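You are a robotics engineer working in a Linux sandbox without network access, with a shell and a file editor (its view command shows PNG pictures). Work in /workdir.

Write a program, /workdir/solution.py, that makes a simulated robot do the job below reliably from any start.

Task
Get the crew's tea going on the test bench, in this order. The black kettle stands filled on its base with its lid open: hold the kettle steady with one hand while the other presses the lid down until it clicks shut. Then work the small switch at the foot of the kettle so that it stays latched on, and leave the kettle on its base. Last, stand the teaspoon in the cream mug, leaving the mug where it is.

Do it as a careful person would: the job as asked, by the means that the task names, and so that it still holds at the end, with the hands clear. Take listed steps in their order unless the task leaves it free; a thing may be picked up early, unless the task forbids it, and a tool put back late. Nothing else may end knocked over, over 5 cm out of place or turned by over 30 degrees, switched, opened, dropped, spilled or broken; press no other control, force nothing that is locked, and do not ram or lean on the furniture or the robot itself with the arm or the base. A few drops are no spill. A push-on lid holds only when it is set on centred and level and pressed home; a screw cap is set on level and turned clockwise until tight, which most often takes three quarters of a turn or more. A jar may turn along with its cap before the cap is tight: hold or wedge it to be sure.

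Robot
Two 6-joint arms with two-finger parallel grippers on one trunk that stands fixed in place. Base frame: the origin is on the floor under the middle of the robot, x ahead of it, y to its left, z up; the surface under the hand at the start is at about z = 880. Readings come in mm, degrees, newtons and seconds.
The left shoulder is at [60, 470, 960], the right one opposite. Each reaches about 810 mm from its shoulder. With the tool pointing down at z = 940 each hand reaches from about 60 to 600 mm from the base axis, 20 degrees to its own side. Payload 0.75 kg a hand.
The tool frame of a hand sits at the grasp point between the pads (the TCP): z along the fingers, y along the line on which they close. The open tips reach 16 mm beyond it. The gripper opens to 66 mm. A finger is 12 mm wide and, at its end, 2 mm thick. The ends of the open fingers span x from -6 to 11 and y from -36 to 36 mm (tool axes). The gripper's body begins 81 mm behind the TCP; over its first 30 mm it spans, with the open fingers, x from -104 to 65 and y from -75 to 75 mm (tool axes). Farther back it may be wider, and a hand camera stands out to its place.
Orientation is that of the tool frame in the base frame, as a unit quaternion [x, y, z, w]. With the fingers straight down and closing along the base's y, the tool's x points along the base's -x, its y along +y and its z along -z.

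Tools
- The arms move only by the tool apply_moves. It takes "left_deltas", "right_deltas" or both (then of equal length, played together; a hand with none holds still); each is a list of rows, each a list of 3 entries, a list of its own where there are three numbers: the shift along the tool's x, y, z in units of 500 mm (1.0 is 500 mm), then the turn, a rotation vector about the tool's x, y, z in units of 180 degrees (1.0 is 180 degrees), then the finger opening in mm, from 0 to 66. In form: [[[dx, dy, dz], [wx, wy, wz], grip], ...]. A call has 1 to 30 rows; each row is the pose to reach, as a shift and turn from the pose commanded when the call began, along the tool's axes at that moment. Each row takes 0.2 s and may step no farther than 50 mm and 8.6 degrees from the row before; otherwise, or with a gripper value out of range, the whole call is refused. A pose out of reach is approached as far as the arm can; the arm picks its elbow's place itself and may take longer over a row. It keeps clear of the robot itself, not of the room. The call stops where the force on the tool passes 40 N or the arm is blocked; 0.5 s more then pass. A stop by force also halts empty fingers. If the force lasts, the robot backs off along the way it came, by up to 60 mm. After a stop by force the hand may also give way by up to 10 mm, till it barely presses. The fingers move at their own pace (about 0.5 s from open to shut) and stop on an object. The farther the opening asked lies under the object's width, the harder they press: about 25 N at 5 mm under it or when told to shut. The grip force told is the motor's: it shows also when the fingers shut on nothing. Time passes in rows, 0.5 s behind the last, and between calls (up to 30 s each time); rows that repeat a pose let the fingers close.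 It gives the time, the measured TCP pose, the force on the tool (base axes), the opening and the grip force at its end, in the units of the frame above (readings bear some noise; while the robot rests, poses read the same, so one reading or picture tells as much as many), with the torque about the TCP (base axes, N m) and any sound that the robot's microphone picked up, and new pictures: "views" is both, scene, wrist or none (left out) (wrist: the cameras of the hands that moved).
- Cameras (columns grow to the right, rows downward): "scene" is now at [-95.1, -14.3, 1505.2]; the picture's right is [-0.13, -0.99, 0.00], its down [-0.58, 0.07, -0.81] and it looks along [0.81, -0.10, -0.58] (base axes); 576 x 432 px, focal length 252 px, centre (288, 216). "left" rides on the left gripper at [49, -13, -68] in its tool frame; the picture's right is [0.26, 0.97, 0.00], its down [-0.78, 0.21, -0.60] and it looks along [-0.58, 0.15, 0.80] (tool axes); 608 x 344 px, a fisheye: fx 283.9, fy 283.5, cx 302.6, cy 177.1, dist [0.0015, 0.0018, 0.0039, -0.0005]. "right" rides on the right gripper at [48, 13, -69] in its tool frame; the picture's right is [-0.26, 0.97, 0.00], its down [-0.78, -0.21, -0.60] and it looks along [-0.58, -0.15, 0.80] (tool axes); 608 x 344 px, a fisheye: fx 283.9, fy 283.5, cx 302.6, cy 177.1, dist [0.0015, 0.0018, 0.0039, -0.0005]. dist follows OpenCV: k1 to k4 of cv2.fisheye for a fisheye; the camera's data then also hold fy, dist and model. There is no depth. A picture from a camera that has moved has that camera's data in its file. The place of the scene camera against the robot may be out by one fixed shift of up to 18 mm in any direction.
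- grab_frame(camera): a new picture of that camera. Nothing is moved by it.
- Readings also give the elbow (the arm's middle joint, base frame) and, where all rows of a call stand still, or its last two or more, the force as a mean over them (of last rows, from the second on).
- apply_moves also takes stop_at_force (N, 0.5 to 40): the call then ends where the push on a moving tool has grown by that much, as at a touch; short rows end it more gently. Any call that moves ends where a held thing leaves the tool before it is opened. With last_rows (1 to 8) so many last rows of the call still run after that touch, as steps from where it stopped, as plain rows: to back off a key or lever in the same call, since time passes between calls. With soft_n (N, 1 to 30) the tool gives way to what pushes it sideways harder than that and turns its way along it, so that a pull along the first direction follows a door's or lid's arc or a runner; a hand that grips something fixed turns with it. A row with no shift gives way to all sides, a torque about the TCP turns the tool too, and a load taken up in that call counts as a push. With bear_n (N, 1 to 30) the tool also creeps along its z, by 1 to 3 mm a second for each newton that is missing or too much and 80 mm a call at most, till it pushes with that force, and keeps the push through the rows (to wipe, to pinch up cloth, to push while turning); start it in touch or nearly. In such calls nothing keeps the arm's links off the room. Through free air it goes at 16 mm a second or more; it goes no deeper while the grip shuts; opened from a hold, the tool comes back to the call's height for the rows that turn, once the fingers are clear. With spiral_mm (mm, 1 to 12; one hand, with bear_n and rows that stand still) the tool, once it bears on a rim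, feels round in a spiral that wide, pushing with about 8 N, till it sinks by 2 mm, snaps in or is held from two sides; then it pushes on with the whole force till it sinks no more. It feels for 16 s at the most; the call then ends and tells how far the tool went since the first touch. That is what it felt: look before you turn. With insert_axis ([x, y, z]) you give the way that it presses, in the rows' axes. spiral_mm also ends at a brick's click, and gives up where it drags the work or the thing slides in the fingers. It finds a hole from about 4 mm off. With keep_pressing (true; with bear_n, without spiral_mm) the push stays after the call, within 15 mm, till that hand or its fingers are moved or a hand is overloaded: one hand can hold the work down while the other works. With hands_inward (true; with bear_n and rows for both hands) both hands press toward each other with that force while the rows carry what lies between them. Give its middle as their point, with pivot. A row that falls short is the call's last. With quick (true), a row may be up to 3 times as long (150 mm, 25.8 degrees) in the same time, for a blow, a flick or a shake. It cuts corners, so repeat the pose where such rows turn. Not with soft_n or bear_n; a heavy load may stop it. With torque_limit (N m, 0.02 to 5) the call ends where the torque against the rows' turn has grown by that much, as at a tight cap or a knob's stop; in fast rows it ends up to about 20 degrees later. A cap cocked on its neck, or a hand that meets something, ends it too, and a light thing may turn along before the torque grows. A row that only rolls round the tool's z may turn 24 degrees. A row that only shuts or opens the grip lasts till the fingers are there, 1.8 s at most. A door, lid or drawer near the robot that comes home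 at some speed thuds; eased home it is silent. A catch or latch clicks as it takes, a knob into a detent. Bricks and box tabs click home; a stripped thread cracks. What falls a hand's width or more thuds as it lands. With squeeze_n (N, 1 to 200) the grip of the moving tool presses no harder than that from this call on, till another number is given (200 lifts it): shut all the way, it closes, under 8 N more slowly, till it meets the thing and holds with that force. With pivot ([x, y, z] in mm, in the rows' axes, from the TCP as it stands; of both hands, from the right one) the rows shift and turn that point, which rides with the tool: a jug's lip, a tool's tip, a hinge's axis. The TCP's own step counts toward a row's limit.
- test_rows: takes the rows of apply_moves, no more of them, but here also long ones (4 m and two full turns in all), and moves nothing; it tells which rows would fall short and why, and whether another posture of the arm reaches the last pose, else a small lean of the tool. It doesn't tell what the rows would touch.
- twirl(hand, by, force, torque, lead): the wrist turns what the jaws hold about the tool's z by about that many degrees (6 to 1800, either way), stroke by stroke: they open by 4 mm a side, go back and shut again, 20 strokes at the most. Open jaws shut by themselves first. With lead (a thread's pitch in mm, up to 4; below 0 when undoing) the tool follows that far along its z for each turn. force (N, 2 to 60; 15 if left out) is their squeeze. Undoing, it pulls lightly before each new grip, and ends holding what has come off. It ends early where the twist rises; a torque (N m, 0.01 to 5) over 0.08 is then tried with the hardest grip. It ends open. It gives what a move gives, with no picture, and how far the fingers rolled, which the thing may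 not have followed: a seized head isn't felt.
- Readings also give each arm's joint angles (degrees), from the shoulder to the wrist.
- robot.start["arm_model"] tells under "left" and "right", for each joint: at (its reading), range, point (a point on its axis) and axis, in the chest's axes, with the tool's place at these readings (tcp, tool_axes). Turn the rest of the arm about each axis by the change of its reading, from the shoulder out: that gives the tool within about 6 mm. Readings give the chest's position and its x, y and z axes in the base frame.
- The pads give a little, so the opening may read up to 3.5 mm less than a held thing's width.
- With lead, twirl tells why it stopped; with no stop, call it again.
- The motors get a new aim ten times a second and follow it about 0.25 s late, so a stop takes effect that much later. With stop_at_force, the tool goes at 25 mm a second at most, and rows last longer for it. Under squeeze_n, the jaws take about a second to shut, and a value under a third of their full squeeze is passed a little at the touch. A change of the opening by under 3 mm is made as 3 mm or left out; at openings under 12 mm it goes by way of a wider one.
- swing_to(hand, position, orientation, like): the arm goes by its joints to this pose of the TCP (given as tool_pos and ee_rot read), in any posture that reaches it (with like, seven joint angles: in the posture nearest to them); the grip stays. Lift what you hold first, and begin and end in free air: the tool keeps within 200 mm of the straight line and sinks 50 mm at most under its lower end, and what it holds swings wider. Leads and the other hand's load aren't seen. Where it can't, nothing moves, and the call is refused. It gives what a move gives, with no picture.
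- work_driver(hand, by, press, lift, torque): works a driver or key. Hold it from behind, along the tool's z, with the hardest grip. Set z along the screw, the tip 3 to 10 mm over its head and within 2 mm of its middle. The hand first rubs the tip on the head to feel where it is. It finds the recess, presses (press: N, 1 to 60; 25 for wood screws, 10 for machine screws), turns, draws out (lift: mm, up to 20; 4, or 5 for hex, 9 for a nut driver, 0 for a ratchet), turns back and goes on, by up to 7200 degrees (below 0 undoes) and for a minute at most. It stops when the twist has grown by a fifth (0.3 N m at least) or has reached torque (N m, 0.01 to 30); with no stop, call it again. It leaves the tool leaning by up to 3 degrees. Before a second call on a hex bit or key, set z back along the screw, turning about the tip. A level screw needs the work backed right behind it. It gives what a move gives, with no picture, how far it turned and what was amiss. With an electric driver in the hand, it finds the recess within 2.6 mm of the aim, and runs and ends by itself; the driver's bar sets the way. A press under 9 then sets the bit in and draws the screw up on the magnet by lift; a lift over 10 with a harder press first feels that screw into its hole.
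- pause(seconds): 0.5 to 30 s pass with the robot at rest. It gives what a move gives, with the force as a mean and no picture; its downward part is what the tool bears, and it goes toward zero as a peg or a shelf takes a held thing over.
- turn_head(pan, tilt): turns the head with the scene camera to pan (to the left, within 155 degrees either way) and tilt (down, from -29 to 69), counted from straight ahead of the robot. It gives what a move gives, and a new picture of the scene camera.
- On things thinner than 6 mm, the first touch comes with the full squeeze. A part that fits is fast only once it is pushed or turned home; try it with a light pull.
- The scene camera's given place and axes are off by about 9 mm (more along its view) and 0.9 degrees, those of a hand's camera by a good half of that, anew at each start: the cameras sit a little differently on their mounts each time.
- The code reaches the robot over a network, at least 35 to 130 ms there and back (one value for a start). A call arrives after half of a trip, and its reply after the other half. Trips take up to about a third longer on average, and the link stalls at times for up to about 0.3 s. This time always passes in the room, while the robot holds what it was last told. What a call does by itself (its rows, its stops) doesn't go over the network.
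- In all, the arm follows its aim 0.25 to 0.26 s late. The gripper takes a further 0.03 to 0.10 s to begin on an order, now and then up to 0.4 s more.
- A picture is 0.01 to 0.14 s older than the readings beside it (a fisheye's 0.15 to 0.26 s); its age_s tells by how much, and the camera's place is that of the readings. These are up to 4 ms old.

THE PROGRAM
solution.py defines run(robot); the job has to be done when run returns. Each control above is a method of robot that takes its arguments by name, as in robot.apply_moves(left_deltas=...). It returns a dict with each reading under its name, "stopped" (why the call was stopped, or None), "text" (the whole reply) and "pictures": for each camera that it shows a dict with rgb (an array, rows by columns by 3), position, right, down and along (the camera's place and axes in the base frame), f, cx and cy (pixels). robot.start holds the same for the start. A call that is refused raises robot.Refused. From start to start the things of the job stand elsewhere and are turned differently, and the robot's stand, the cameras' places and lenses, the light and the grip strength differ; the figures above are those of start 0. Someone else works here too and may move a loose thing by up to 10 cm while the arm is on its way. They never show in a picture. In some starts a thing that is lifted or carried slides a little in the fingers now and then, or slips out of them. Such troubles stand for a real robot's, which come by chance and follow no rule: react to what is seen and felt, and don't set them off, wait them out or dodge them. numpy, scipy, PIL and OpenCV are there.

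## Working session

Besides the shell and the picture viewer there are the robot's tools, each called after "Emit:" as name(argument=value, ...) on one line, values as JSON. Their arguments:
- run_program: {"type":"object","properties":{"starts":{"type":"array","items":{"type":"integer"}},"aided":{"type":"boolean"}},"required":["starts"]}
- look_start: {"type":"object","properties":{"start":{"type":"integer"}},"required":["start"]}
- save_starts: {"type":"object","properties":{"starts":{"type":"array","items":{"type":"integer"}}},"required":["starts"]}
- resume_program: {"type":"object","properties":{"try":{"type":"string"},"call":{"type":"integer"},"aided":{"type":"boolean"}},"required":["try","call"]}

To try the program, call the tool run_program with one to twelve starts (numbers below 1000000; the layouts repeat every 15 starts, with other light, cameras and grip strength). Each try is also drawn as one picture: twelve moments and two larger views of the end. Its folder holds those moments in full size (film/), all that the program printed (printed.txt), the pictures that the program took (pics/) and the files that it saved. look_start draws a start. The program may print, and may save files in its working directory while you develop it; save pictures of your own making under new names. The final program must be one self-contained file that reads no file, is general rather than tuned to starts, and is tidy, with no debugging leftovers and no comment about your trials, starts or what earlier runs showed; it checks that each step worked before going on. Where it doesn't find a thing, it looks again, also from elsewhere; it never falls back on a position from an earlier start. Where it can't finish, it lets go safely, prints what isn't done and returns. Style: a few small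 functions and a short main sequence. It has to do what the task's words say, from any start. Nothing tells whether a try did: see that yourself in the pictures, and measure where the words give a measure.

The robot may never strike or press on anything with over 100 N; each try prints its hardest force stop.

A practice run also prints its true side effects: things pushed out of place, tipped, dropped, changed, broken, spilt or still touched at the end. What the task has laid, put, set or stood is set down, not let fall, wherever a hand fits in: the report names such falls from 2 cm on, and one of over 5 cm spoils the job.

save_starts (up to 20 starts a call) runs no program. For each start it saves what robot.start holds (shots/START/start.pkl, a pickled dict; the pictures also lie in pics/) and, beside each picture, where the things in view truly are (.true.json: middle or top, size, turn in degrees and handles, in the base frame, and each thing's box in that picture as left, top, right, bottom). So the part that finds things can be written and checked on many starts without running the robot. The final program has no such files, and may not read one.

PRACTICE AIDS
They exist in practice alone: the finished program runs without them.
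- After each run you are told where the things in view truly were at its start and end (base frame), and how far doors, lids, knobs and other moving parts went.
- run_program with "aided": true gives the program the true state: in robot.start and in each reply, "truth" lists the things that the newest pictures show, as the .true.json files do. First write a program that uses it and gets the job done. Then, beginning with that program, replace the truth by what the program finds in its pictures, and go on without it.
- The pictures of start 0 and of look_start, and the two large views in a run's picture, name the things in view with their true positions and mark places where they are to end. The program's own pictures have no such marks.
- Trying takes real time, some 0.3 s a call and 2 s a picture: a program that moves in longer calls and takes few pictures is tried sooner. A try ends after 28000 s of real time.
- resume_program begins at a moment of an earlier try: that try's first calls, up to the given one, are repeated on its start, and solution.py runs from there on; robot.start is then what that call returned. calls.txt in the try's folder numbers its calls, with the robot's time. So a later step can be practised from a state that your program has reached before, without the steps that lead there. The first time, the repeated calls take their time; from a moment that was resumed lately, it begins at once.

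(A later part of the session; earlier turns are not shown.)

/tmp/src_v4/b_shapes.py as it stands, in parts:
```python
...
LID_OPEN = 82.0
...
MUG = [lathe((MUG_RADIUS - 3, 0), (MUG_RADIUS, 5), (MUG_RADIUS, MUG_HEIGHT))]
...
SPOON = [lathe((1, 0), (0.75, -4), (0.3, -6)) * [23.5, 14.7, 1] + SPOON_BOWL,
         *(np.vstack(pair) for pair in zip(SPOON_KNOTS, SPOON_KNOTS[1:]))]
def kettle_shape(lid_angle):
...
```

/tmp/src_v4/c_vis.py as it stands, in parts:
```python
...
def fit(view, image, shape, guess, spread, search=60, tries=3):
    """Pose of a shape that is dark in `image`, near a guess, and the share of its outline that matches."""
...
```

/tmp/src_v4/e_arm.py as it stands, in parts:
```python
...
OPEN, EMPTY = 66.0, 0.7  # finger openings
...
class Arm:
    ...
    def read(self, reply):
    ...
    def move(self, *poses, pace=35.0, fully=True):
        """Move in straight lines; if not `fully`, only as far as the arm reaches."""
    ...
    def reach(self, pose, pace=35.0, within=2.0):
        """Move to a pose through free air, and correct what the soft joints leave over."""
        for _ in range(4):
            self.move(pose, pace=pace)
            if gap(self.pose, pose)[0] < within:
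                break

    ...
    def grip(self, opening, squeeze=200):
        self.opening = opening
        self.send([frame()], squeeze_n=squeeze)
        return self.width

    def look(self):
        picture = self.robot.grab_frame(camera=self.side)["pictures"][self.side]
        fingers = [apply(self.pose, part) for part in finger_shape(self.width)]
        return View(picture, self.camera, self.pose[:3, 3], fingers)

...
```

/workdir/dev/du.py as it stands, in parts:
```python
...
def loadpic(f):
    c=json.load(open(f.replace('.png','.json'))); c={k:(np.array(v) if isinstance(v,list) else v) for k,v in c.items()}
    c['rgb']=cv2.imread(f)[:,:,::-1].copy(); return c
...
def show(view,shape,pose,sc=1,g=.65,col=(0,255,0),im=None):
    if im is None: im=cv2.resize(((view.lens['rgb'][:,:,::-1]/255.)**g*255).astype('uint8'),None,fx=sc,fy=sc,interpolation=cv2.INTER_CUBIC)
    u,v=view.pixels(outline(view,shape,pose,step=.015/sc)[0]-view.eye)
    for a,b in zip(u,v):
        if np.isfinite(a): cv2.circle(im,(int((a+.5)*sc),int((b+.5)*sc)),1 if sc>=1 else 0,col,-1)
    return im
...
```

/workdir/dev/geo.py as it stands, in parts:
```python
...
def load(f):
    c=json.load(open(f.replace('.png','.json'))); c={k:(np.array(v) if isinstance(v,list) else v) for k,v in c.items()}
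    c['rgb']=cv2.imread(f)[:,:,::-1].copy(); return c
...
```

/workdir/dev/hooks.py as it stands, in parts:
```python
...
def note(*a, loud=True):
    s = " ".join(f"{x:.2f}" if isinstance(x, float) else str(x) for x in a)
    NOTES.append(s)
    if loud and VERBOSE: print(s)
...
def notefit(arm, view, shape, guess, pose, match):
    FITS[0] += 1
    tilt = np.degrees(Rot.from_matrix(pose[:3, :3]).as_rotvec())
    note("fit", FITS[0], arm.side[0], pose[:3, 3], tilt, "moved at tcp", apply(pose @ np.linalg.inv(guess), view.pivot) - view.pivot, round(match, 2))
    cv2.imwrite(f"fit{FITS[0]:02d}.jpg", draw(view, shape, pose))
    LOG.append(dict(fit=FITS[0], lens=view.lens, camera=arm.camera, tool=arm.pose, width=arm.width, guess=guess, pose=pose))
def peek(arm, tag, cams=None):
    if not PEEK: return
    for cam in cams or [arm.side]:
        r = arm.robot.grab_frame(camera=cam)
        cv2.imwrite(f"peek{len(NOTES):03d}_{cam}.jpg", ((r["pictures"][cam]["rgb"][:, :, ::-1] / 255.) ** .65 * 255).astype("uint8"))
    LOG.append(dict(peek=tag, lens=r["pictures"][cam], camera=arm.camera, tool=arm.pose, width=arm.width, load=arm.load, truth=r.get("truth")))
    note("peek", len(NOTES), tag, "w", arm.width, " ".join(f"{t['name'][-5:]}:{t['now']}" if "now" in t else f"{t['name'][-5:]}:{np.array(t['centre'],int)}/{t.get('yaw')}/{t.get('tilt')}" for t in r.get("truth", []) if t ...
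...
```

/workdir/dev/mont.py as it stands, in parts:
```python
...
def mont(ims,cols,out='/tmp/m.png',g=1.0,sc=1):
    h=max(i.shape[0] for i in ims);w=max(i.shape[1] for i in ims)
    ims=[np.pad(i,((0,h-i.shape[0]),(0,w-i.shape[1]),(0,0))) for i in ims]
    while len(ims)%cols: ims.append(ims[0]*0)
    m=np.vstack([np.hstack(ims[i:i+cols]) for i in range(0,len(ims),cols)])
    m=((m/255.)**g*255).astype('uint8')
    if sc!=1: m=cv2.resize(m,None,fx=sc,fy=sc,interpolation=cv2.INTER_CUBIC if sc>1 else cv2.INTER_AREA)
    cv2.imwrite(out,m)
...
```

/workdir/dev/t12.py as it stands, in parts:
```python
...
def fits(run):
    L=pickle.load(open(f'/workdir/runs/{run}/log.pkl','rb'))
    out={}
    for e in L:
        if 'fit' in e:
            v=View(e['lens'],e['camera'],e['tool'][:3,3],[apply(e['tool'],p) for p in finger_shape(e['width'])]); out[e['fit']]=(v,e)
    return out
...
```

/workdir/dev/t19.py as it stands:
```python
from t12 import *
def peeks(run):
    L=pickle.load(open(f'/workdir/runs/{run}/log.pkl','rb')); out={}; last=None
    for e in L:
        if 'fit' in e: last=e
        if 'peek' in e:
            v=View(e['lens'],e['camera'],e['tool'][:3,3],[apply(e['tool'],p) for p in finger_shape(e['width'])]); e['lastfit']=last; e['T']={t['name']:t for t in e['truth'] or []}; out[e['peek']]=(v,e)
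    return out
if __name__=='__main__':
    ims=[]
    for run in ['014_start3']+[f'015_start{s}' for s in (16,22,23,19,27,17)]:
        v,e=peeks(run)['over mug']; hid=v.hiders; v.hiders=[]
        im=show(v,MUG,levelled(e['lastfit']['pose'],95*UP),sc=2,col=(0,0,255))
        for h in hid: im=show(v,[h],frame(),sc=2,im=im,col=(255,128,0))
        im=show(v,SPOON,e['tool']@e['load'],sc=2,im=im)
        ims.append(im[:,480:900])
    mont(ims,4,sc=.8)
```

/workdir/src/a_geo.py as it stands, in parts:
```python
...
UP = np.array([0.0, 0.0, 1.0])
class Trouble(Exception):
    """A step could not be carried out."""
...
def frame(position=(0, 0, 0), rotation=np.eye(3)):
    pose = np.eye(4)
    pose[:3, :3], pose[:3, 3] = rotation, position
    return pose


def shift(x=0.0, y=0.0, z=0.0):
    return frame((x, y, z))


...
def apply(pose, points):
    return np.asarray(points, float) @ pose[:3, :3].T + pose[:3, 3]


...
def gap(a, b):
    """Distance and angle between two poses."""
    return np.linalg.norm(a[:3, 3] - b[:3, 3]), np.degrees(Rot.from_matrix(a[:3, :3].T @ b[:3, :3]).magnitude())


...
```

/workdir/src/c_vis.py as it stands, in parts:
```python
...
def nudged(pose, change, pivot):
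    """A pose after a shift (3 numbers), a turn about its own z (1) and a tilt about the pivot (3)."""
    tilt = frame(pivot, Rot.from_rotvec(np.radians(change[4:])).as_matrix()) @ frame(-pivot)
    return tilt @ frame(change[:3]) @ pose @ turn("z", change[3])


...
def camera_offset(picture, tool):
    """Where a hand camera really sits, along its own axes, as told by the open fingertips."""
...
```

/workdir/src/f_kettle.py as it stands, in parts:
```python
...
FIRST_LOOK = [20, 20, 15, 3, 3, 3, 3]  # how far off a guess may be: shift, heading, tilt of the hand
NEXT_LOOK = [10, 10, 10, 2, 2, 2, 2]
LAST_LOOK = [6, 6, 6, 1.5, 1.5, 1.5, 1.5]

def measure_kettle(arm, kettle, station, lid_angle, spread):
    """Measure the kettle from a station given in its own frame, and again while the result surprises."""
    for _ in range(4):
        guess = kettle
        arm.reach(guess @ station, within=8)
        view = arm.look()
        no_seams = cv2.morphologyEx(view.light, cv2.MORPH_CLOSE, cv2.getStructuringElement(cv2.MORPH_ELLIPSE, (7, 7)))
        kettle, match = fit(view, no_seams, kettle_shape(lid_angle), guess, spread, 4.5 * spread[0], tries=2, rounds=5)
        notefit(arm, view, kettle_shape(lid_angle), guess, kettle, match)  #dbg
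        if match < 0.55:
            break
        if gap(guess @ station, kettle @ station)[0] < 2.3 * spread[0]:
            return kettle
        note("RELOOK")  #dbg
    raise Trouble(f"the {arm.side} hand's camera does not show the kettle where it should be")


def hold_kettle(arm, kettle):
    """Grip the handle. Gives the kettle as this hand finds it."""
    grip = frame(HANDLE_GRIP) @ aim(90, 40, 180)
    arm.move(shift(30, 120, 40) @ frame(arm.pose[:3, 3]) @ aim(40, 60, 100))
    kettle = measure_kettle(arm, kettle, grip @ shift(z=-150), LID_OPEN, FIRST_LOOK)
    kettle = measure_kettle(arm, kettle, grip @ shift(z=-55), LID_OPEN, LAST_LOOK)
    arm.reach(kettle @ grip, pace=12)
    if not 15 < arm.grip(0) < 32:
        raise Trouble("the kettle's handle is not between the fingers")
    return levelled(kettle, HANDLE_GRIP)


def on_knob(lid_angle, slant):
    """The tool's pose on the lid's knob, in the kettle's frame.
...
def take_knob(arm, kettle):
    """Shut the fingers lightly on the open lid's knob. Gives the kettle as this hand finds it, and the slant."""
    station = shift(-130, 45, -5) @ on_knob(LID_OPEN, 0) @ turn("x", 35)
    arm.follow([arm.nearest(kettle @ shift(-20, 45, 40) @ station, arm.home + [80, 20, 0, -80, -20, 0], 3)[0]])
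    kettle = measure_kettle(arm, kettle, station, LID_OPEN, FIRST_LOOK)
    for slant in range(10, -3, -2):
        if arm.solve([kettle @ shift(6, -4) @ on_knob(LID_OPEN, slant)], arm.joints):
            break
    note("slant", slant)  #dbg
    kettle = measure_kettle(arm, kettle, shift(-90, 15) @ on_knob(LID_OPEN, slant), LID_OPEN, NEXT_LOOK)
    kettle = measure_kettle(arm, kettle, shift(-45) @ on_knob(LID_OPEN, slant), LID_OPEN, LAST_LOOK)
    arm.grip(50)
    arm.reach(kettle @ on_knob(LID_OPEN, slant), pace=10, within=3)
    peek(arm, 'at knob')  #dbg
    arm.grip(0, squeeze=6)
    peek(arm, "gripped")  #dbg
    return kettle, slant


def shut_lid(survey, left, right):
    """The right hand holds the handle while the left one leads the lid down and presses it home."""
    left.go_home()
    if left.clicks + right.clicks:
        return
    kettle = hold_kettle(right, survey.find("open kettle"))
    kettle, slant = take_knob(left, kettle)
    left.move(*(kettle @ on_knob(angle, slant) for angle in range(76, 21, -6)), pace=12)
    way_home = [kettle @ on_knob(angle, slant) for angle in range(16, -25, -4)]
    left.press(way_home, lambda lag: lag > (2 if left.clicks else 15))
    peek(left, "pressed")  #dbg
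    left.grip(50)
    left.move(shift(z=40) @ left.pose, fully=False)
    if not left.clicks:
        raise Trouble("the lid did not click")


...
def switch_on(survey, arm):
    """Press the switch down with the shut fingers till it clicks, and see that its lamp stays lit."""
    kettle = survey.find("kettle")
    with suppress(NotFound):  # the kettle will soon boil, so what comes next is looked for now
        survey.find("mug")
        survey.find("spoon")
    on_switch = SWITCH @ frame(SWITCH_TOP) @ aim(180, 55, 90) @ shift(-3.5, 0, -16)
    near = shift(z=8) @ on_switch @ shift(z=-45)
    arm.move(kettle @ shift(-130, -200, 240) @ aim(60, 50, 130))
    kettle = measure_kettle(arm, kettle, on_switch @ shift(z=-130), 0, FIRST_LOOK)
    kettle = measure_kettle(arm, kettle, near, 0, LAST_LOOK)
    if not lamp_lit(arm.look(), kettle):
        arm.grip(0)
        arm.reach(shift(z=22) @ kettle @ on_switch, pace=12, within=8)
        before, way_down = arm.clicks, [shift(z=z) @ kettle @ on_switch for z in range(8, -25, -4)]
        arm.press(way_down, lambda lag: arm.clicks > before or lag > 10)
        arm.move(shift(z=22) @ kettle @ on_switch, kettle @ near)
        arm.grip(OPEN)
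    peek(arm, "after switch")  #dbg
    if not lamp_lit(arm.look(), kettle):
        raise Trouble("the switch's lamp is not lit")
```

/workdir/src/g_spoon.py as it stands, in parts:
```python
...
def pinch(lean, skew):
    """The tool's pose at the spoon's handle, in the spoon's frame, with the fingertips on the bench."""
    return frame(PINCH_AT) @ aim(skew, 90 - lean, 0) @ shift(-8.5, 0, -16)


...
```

View /tmp/m.png

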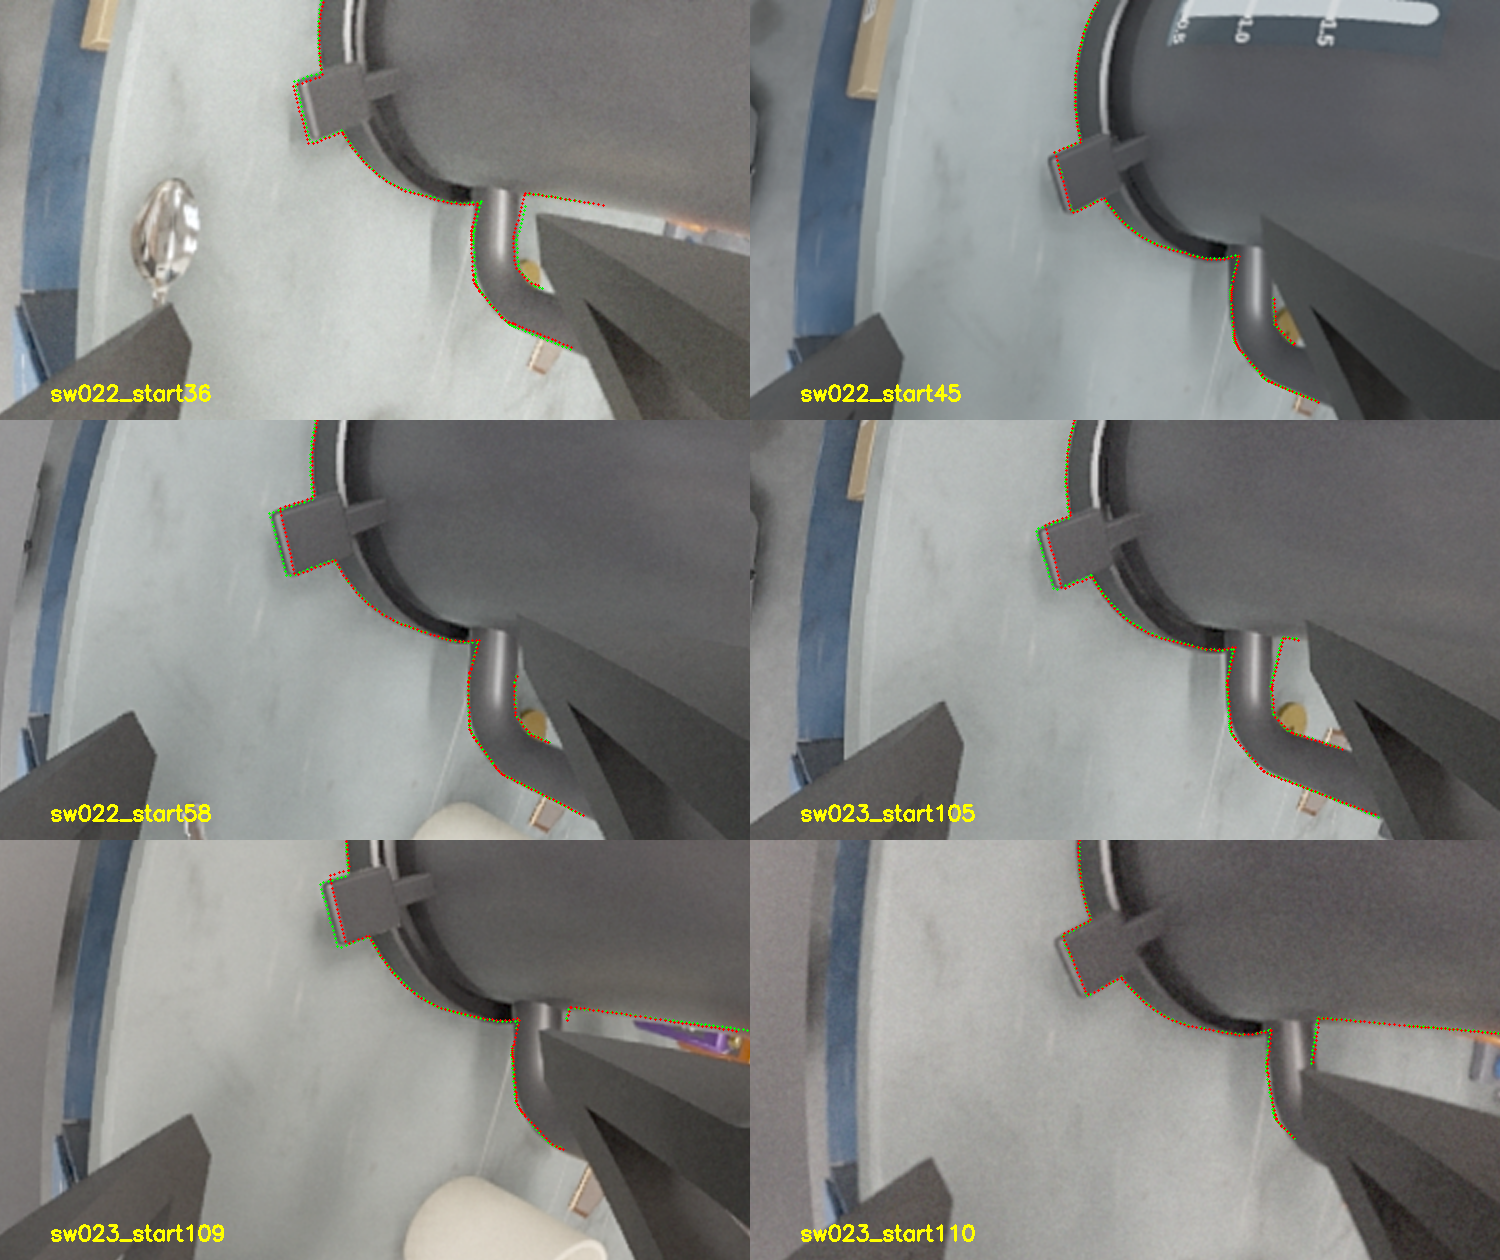

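```bash
cd /workdir/dev; time python3 t50.py "'base',rounds=5,tries=2,sig=1.0" "'base',rounds=5,tries=3,sig=1.0" "'c5',rounds=5,tries=2,sig=1.0" 
```

```text
base {'rounds': 5, 'tries': 2, 'sig': 1.0} | look2 >3:0.24 >6:0.07 >12:0.02 t 1.03 | look3 >3:0.04 >6:0.02 >12:0.00 t 1.03
base {'rounds': 5, 'tries': 3, 'sig': 1.0} | look2 >3:0.24 >6:0.07 >12:0.02 t 1.48 | look3 >3:0.04 >6:0.02 >12:0.00 t 1.51
c5 {'rounds': 5, 'tries': 2, 'sig': 1.0} | look2 >3:0.15 >6:0.04 >12:0.04 t 1.07 | look3 >3:0.02 >6:0.00 >12:0.00 t 1.07
real	7m17.967s
user	12m39.315s
sys	0m0.896s
```

```bash
cd /workdir; python3 - <<'E'
p='src/f_kettle.py'; s=open(p).read()
a=s.index('def measure_kettle'); b=s.index('def hold_kettle')
s=s[:a]+'''def fit_open(view, guess, spread):
    return fit(view, view.light, kettle_shape(LID_OPEN), guess, spread, 4.5 * spread[0])


def fit_shut(view, guess, spread):
    return fit(view, view.light, kettle_shape(0), guess, spread, 4.5 * spread[0])


def fit_lid(view, guess, spread):
    """Seen edge on, the lid has dark seams that would pass for its outline, so they are filled first."""
    image = cv2.morphologyEx(view.light, cv2.MORPH_CLOSE, cv2.getStructuringElement(cv2.MORPH_ELLIPSE, (7, 7)))
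    return fit(view, image, kettle_shape(LID_OPEN), guess, spread, 4.5 * spread[0], tries=2, rounds=5)


def measure_kettle(arm, kettle, station, fitter, spread):
    """Measure the kettle from a station given in its own frame, and again while the result surprises."""
    for _ in range(4):
        guess = kettle
        arm.reach(guess @ station, within=8)
        view = arm.look()  #dbg
        kettle, match = fitter(arm.look(), guess, spread)
        notefit(arm, view, kettle_shape(0 if fitter is fit_shut else LID_OPEN), guess, kettle, match)  #dbg
        if match < 0.55:
            break
        if gap(guess @ station, kettle @ station)[0] < 2.3 * spread[0]:
            return kettle
        note("RELOOK")  #dbg
    raise Trouble(f"the {arm.side} hand's camera does not show the kettle where it should be")


'''.replace('''        view = arm.look()  #dbg
        kettle, match = fitter(arm.look(), guess, spread)''','''        view = arm.look()
        kettle, match = fitter(view, guess, spread)''')+s[b:]
s=s.replace("grip @ shift(z=-150), LID_OPEN,","grip @ shift(z=-150), fit_open,").replace("grip @ shift(z=-55), LID_OPEN,","grip @ shift(z=-55), fit_open,")
s=s.replace("station, LID_OPEN, FIRST_LOOK","station, fit_lid, FIRST_LOOK").replace("slant), LID_OPEN, NEXT_LOOK","slant), fit_lid, NEXT_LOOK")
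s=s.replace("shift(z=-130), 0, FIRST","shift(z=-130), fit_shut, FIRST").replace("near, 0, LAST","near, fit_shut, LAST")
a=s.index('    kettle = measure_kettle(arm, kettle, shift(-45)'); b=s.index('def shut_lid')
s=s[:a]+'''    for least in (22, 22, 18):  # the knob is 24 wide: less is felt where the fingers hold only its rim
        kettle = measure_kettle(arm, kettle, shift(-45) @ on_knob(LID_OPEN, slant), fit_lid, LAST_LOOK)
        arm.grip(50)
        arm.reach(kettle @ on_knob(LID_OPEN, slant), pace=10, within=3)
        peek(arm, 'at knob')  #dbg
        if least < arm.grip(0, squeeze=6) < 27:
            return kettle, slant
        note("AGAIN knob", arm.width)  #dbg
        arm.grip(50)
    raise Trouble("the lid's knob is not between the fingers")


'''+s[b:]
s=s.replace('''    left.move(*(kettle @ on_knob(angle, slant) for angle in range(76, 21, -6)), pace=12)
''','''    try:
        left.move(*(kettle @ on_knob(angle, slant) for angle in range(76, 21, -6)), pace=12)
    except Trouble:
        if left.width > EMPTY:  # else the knob has slipped out, and the shut fingers press on it
            raise
''')
open(p,'w').write(s)
E
grep -n "fit(" src/*.py; cd dev; python3 - <<'E'
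from t19 import *
for run in ('023_start110',):
    L=pickle.load(open(f'/workdir/runs/{run}/log.pkl','rb'))
    print(open(f'/workdir/runs/{run}/notes.txt').read()[:2300])
    d=pickle.load(open(f'/workdir/runs/{run}/log.pkl','rb'))[0]
    p=loadpic(f'/workdir/runs/{run}/pics/000_left.png')
    print(camera_offset(p,frame(d['left_tool_pos'],Rot.from_quat(d['left_ee_rot']).as_matrix())))
E
```

```text
src/c_vis.py:93:        def misfit(c):
src/c_vis.py:116:def fit(view, image, shape, guess, spread, search, tries=3, rounds=1):
src/c_vis.py:142:        seen, match = fit(view, view.light / 3, fingers[:2], tool, [6, 6, 6, 0.01, 0.01, 0.01, 0.01], search, 2)
src/d_find.py:23:    return best_of(fit(view, view.light, shape, guess, spread, 6, 1) for guess in guesses)
src/d_find.py:28:    return fit(view, view.not_cream, MUG, frame(place), [15, 15, 5, 0.01, *view.tilts], 3, 1)
src/f_kettle.py:9:    return fit(view, view.light, kettle_shape(LID_OPEN), guess, spread, 4.5 * spread[0])
src/f_kettle.py:13:    return fit(view, view.light, kettle_shape(0), guess, spread, 4.5 * spread[0])
src/f_kettle.py:19:    return fit(view, image, kettle_shape(LID_OPEN), guess, spread, 4.5 * spread[0], tries=2, rounds=5)
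src/f_kettle.py:29:        notefit(arm, view, kettle_shape(0 if fitter is fit_shut else LID_OPEN), guess, kettle, match)  #dbg
src/g_spoon.py:98:    spoon, match = fit(view, image, SPOON, guess, [10, 10, 1.5, 4, 2, 2, 2], search)
src/g_spoon.py:99:    notefit(arm, view, SPOON, guess, spoon, match)  #dbg
src/g_spoon.py:151:            return fit(view, not_metal(view), SPOON[1:3], guess, [1, 1, 1, 0.5, 0.5, 0.5, 0.5], 6, 1)[1]
src/g_spoon.py:219:    mug, match = fit(view, view.not_cream, MUG, guess, [20, 20, 15, 0.01, 2, 2, 2], search=90, tries=4)
src/g_spoon.py:220:    notefit(arm, view, MUG, guess, mug, match)  #dbg
left camera [3.8 2.1 0.5] 0.78
right camera [-2.1 -5.  -2. ] 0.97
survey open kettle [394.9 106.  891.8] -1 0.83
   mv r t 7.00 [ 330.4 -351.  1198.4] err [-0.5 -1.6  0. ] 0.30 f [ 8.2 -0.2 10.7] w 66.10 q [ 16. -25.  93.  12.  85.  78.]
   mv r t 10.60 [ 392.5 -132.8 1132.6] err [ 2.3  0.1 -3.8] 0.60 f [-12.1  -8.4  -5.7] w 66.10 q [ 29.   4.  85.  45.  69. 112.]
fit 1 r [378.3 108.7 887.3] [ 1.8 -5.7  4. ] moved at tcp [-19.7  -5.1  -0.4] 0.96
   mv r t 12.50 [ 371.2  -61.7 1076.8] err [ 0.2  1.9 -0.2] 0.10 f [ 2.9 -0.3  6.3] w 66.10 q [ 39.   8.  91.  49.  54. 102.]
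fit 2 r [380.1 106.9 888.7] [ 1.5 -5.9  3.6] moved at tcp [-0.  -0.8  2.3] 0.97
   mv r t 14.90 [ 371.2  -21.4 1045.9] err [-0.6  0.   0.8] 0.30 f [-10.2 -12.   -2.1] w 66.10 q [ 43.  14.  88.  49.  48. 103.]
   mv l t 22.30 [ 256.4   72.2 1165.8] err [ 0.  -1.  -0.9] 0.50 f [-1.8 15.  -6.7] w 66.10 q [ 88.   5.  87. -67.  83.   8.]
fit 3 l [376.8  79.7 870.8] [-4.7  1.4  0.6] moved at tcp [-10.1  -6.4  -3.9] 0.87
slant 10
   mv l t 25.50 [ 287.6   37.5 1168.9] err [ 0.2 -0.8 -0.3] 0.30 f [-1.6 18.4 -3.3] w 66.10 q [ 86.  26.  76. -96. 100.  25.]
fit 4 l [381.5  78.8 878.2] [-4.6 -0.2  0.1] moved at tcp [-3.7 -1.1  4.8] 0.74
   mv l t 27.10 [ 329.3   23.4 1175. ] err [ 0.6  1.1 -0.2] 0.20 f [-4.9 19.7 -3.5] w 66.10 q [ 81.  30.  70. -99.  95.  23.]
fit 5 l [383.7  76.1 875.9] [-5.2 -0.8  0.5] moved at tcp [-0.8  0.  -2.3] 0.90
   mv l t 30.50 [ 373.3   22.9 1172. ] err [ 0.4  0.1 -1.5] 0.50 f [-7.8 20.  -2.5] w 49.90 q [  76.   32.   66. -100.   91.   24.]
   mv l t 38.20 [ 374.   100.3 1147.1] err [0.7 3.4 1.7] 0.80 f [  2.6 -11.2   4.1] w 20.90 q [ 72.  11.  86. -74.  78.  76.]
   mv l t 39.60 [ 374.2  104.2 1141.9] err [0.6 2.5 3.1] 0.20 f [  4.3 -11.5   6.3] w 20.90 q [ 72.   9.  88. -71.  75.  80.]
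   mv l t 40.90 [ 374.8  106.6 1137. ] err [1.  2.1 2.9] 0.50 f [ 2.4 -9.4  7.1] w 20.90 q [ 71.   8.  89. -69.  73.  84.]
   mv l t 42.30 [ 374.3  108.9 1127.2] err [ 0.2  1.8 -2. ] 0.40 f [ 2.6 -7.5  6.2] w 20.90 q [ 70.   7.  91. -67.  71.  87.]
  !! left 43.50 click None
   mv l t 43.50 [ 374.8  109.3 1123.7] err [ 0.5  0.1 -0.5] 0.30 f [ 3.  -6.9  6.2] w 20.90 q [ 70.   6.  92. -65.  68.  90.]
   mv l t 44.60 [ 374.3  110.1 1122.5] err [-0.2 -1.   3.5] 1.00 f [ 2.6 -5.9  6.9] w 20.90 q [ 69.
(array([ 2.1,  4.4, -8.1]), np.float64(0.9620253164556962))
```

```bash
cd /workdir/dev; cat > t53.py <<'E'
from t51 import *
import t51
runs=[r for r in sorted(os.listdir('/workdir/runs')) if r[:3] in ('019','021','022','023','024','025') and r not in ('021_start36','021_start45','021_start58')]
def job(run):
    txt=open(f'/workdir/runs/{run}/notes.txt').read(); F=fits(run)
    m=re.findall(r'standing plans[^\n]*\n(?:[^\n]*\n)*?fit (\d+)',txt)
    if not m: return []
    out=[]
    for k in (int(m[-1]),int(m[-1])+1):
      v,e=F[k]; rng=np.random.default_rng(k); sp=[20,20,15,.01,2,2,2]
      m0=fit(v,v.not_cream,MUG,e['pose'],sp,6,1)[1]
      for t in range(6):
        g=nudged(e['pose'],rng.normal(size=7)*np.array(sp)*.7,v.pivot)
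        p,mm=fit(v,v.not_cream,MUG,g,sp,90,4)
        d=apply(p,95*UP)-apply(e['pose'],95*UP)
        if np.linalg.norm(d)>8: out.append((run,k,d,mm,m0,p,apply(g,95*UP)-apply(e['pose'],95*UP)))
    return out
if __name__=='__main__':
    with Pool(2) as P: R=sum(P.map(job,runs),[])
    ims=[]; print(len(runs)*12)
    for run,k,d,mm,m0,p,g in R:
        print(run,k,d,round(mm,2),round(m0,2),g); v,e=fits(run)[k]
        ims.append(show(v,MUG,p,im=show(v,MUG,e['pose']),col=(0,0,255))[:,100:508])
    mont(ims[:12],3)
E
python3 t53.py
```

```text
264
019_start40 27 [  9.   16.7 -35.7] 0.71 0.83 [ 22.9 -10.8 -13.7]
019_start40 27 [  8.2  15.  -33.6] 0.75 0.83 [  5.4   9.9 -10.1]
021_start40 11 [  4.8   7.9 -18.5] 0.67 0.79 [ -3.1  10.  -19.9]
022_start36 12 [ -1.2  11.1 -10.2] 0.71 0.83 [-16.5  23.9   9.9]
023_start112 11 [ 2.1 10.1 -6.6] 0.8 0.78 [-0.9 18.5 11.7]
023_start112 11 [ 2.4  9.4 -7.4] 0.79 0.78 [ -2.2  10.1 -19.9]
023_start112 11 [ 2.4  9.1 -6.6] 0.79 0.78 [-3.4  6.   7.9]
023_start112 11 [ 2.2  9.4 -6.8] 0.79 0.78 [-15.3   3.6 -10.3]
023_start112 11 [ 2.4  9.7 -6.6] 0.79 0.78 [-24.5  -1.4   6.7]
023_start112 11 [ 2.5 10.1 -6.5] 0.82 0.78 [-6.   5.9  7.7]
023_start112 12 [ -1.9 -19.5  18.5] 0.82 0.84 [-14.7  -0.5  11.1]
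023_start112 12 [ -1.9 -19.6  18.9] 0.78 0.84 [ 14.2 -23.6   7.5]
025_start87 14 [  7.   12.8 -19.6] 0.73 0.75 [  5.6 -14.8 -18.4]
025_start87 14 [  7.9  15.1 -21.8] 0.76 0.75 [ -2.   13.7 -12.1]
```

View /tmp/m.png

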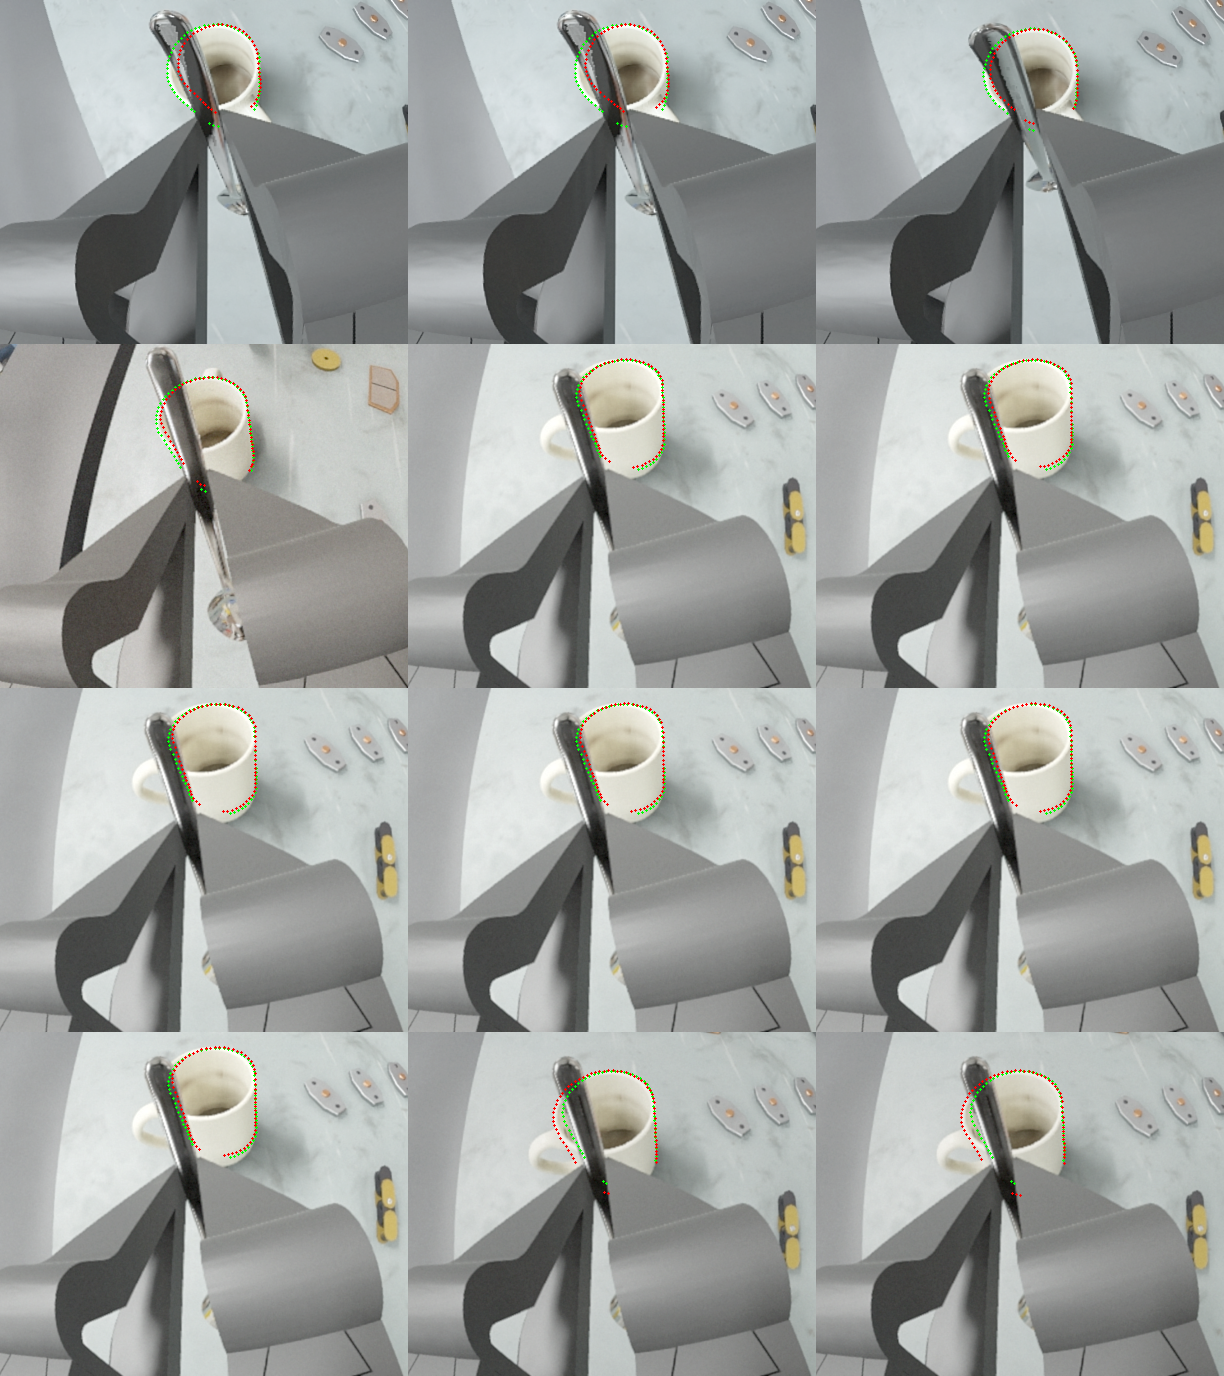

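```bash
cd /workdir/dev; cat > t54.py <<'E'
from t53 import *
def mugviews(run):
    txt=open(f'/workdir/runs/{run}/notes.txt').read(); F=fits(run)
    m=re.findall(r'standing plans[^\n]*\n(?:[^\n]*\n)*?fit (\d+)',txt)
    lean=int(re.findall(r'^pinch (\d+)',txt,re.M)[-1])
    return [F[int(m[-1])],F[int(m[-1])+1]],np.linalg.inv(pinch(lean,0)),lean
if __name__=='__main__':
    ims=[]
    for run in runs:
        V,load,lean=mugviews(run); v,e=V[1]; v.hiders=[]
        im=show(v,SPOON[1:3],e['tool']@load)[:200,180:480].copy(); cv2.putText(im,f"{run[-3:]} {lean} w{e['width']}",(130,190),0,.5,(0,0,255),1); ims.append(im)
    mont(ims,5)
E
python3 t54.py
```

```text
Traceback (most recent call last):
  File "/workdir/dev/t54.py", line 10, in <module>
    V,load,lean=mugviews(run); v,e=V[1]; v.hiders=[]
                ~~~~~~~~^^^^^
  File "/workdir/dev/t54.py", line 5, in mugviews
    lean=int(re.findall(r'^pinch (\d+)',txt,re.M)[-1])
             ~~~~~~~~~~~~~~~~~~~~~~~~~~~~~~~~~~~~^^^^
IndexError: list index out of range
```

View /tmp/m.png

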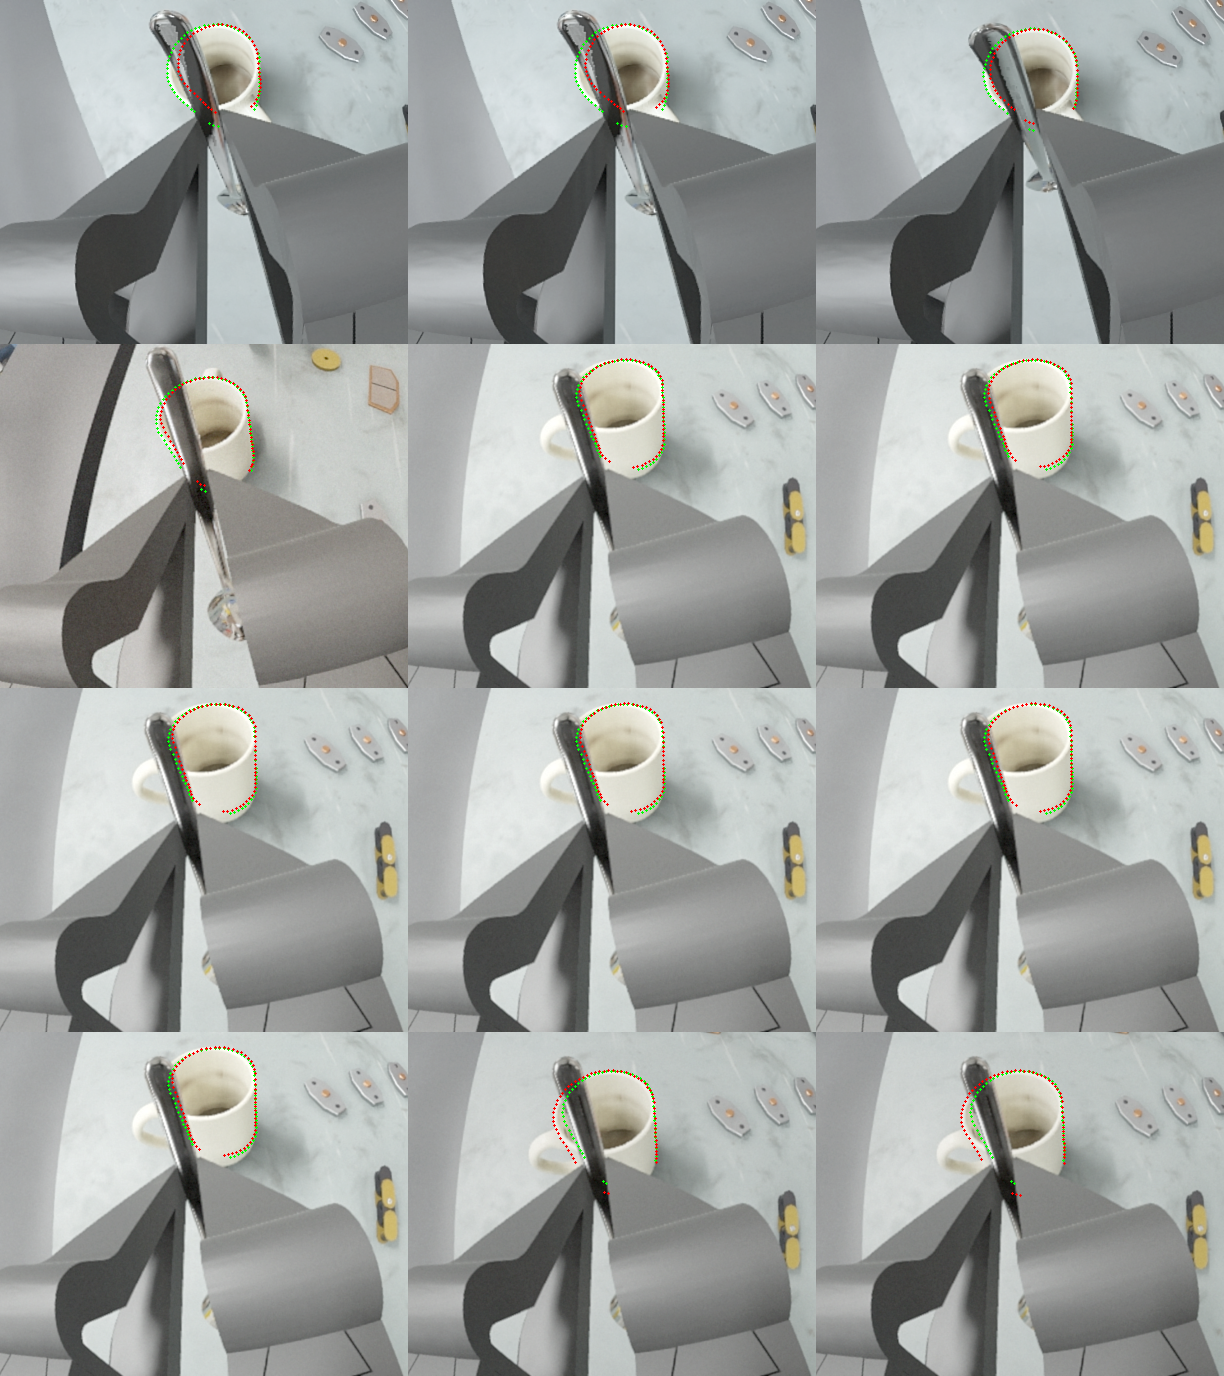

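```bash
cd /workdir/dev; sed -i "s/    for run in runs:/    for run in [r for r in runs if r[:3]>='022']:/" t54.py; python3 t54.py && echo ok
```

```text
ok
```

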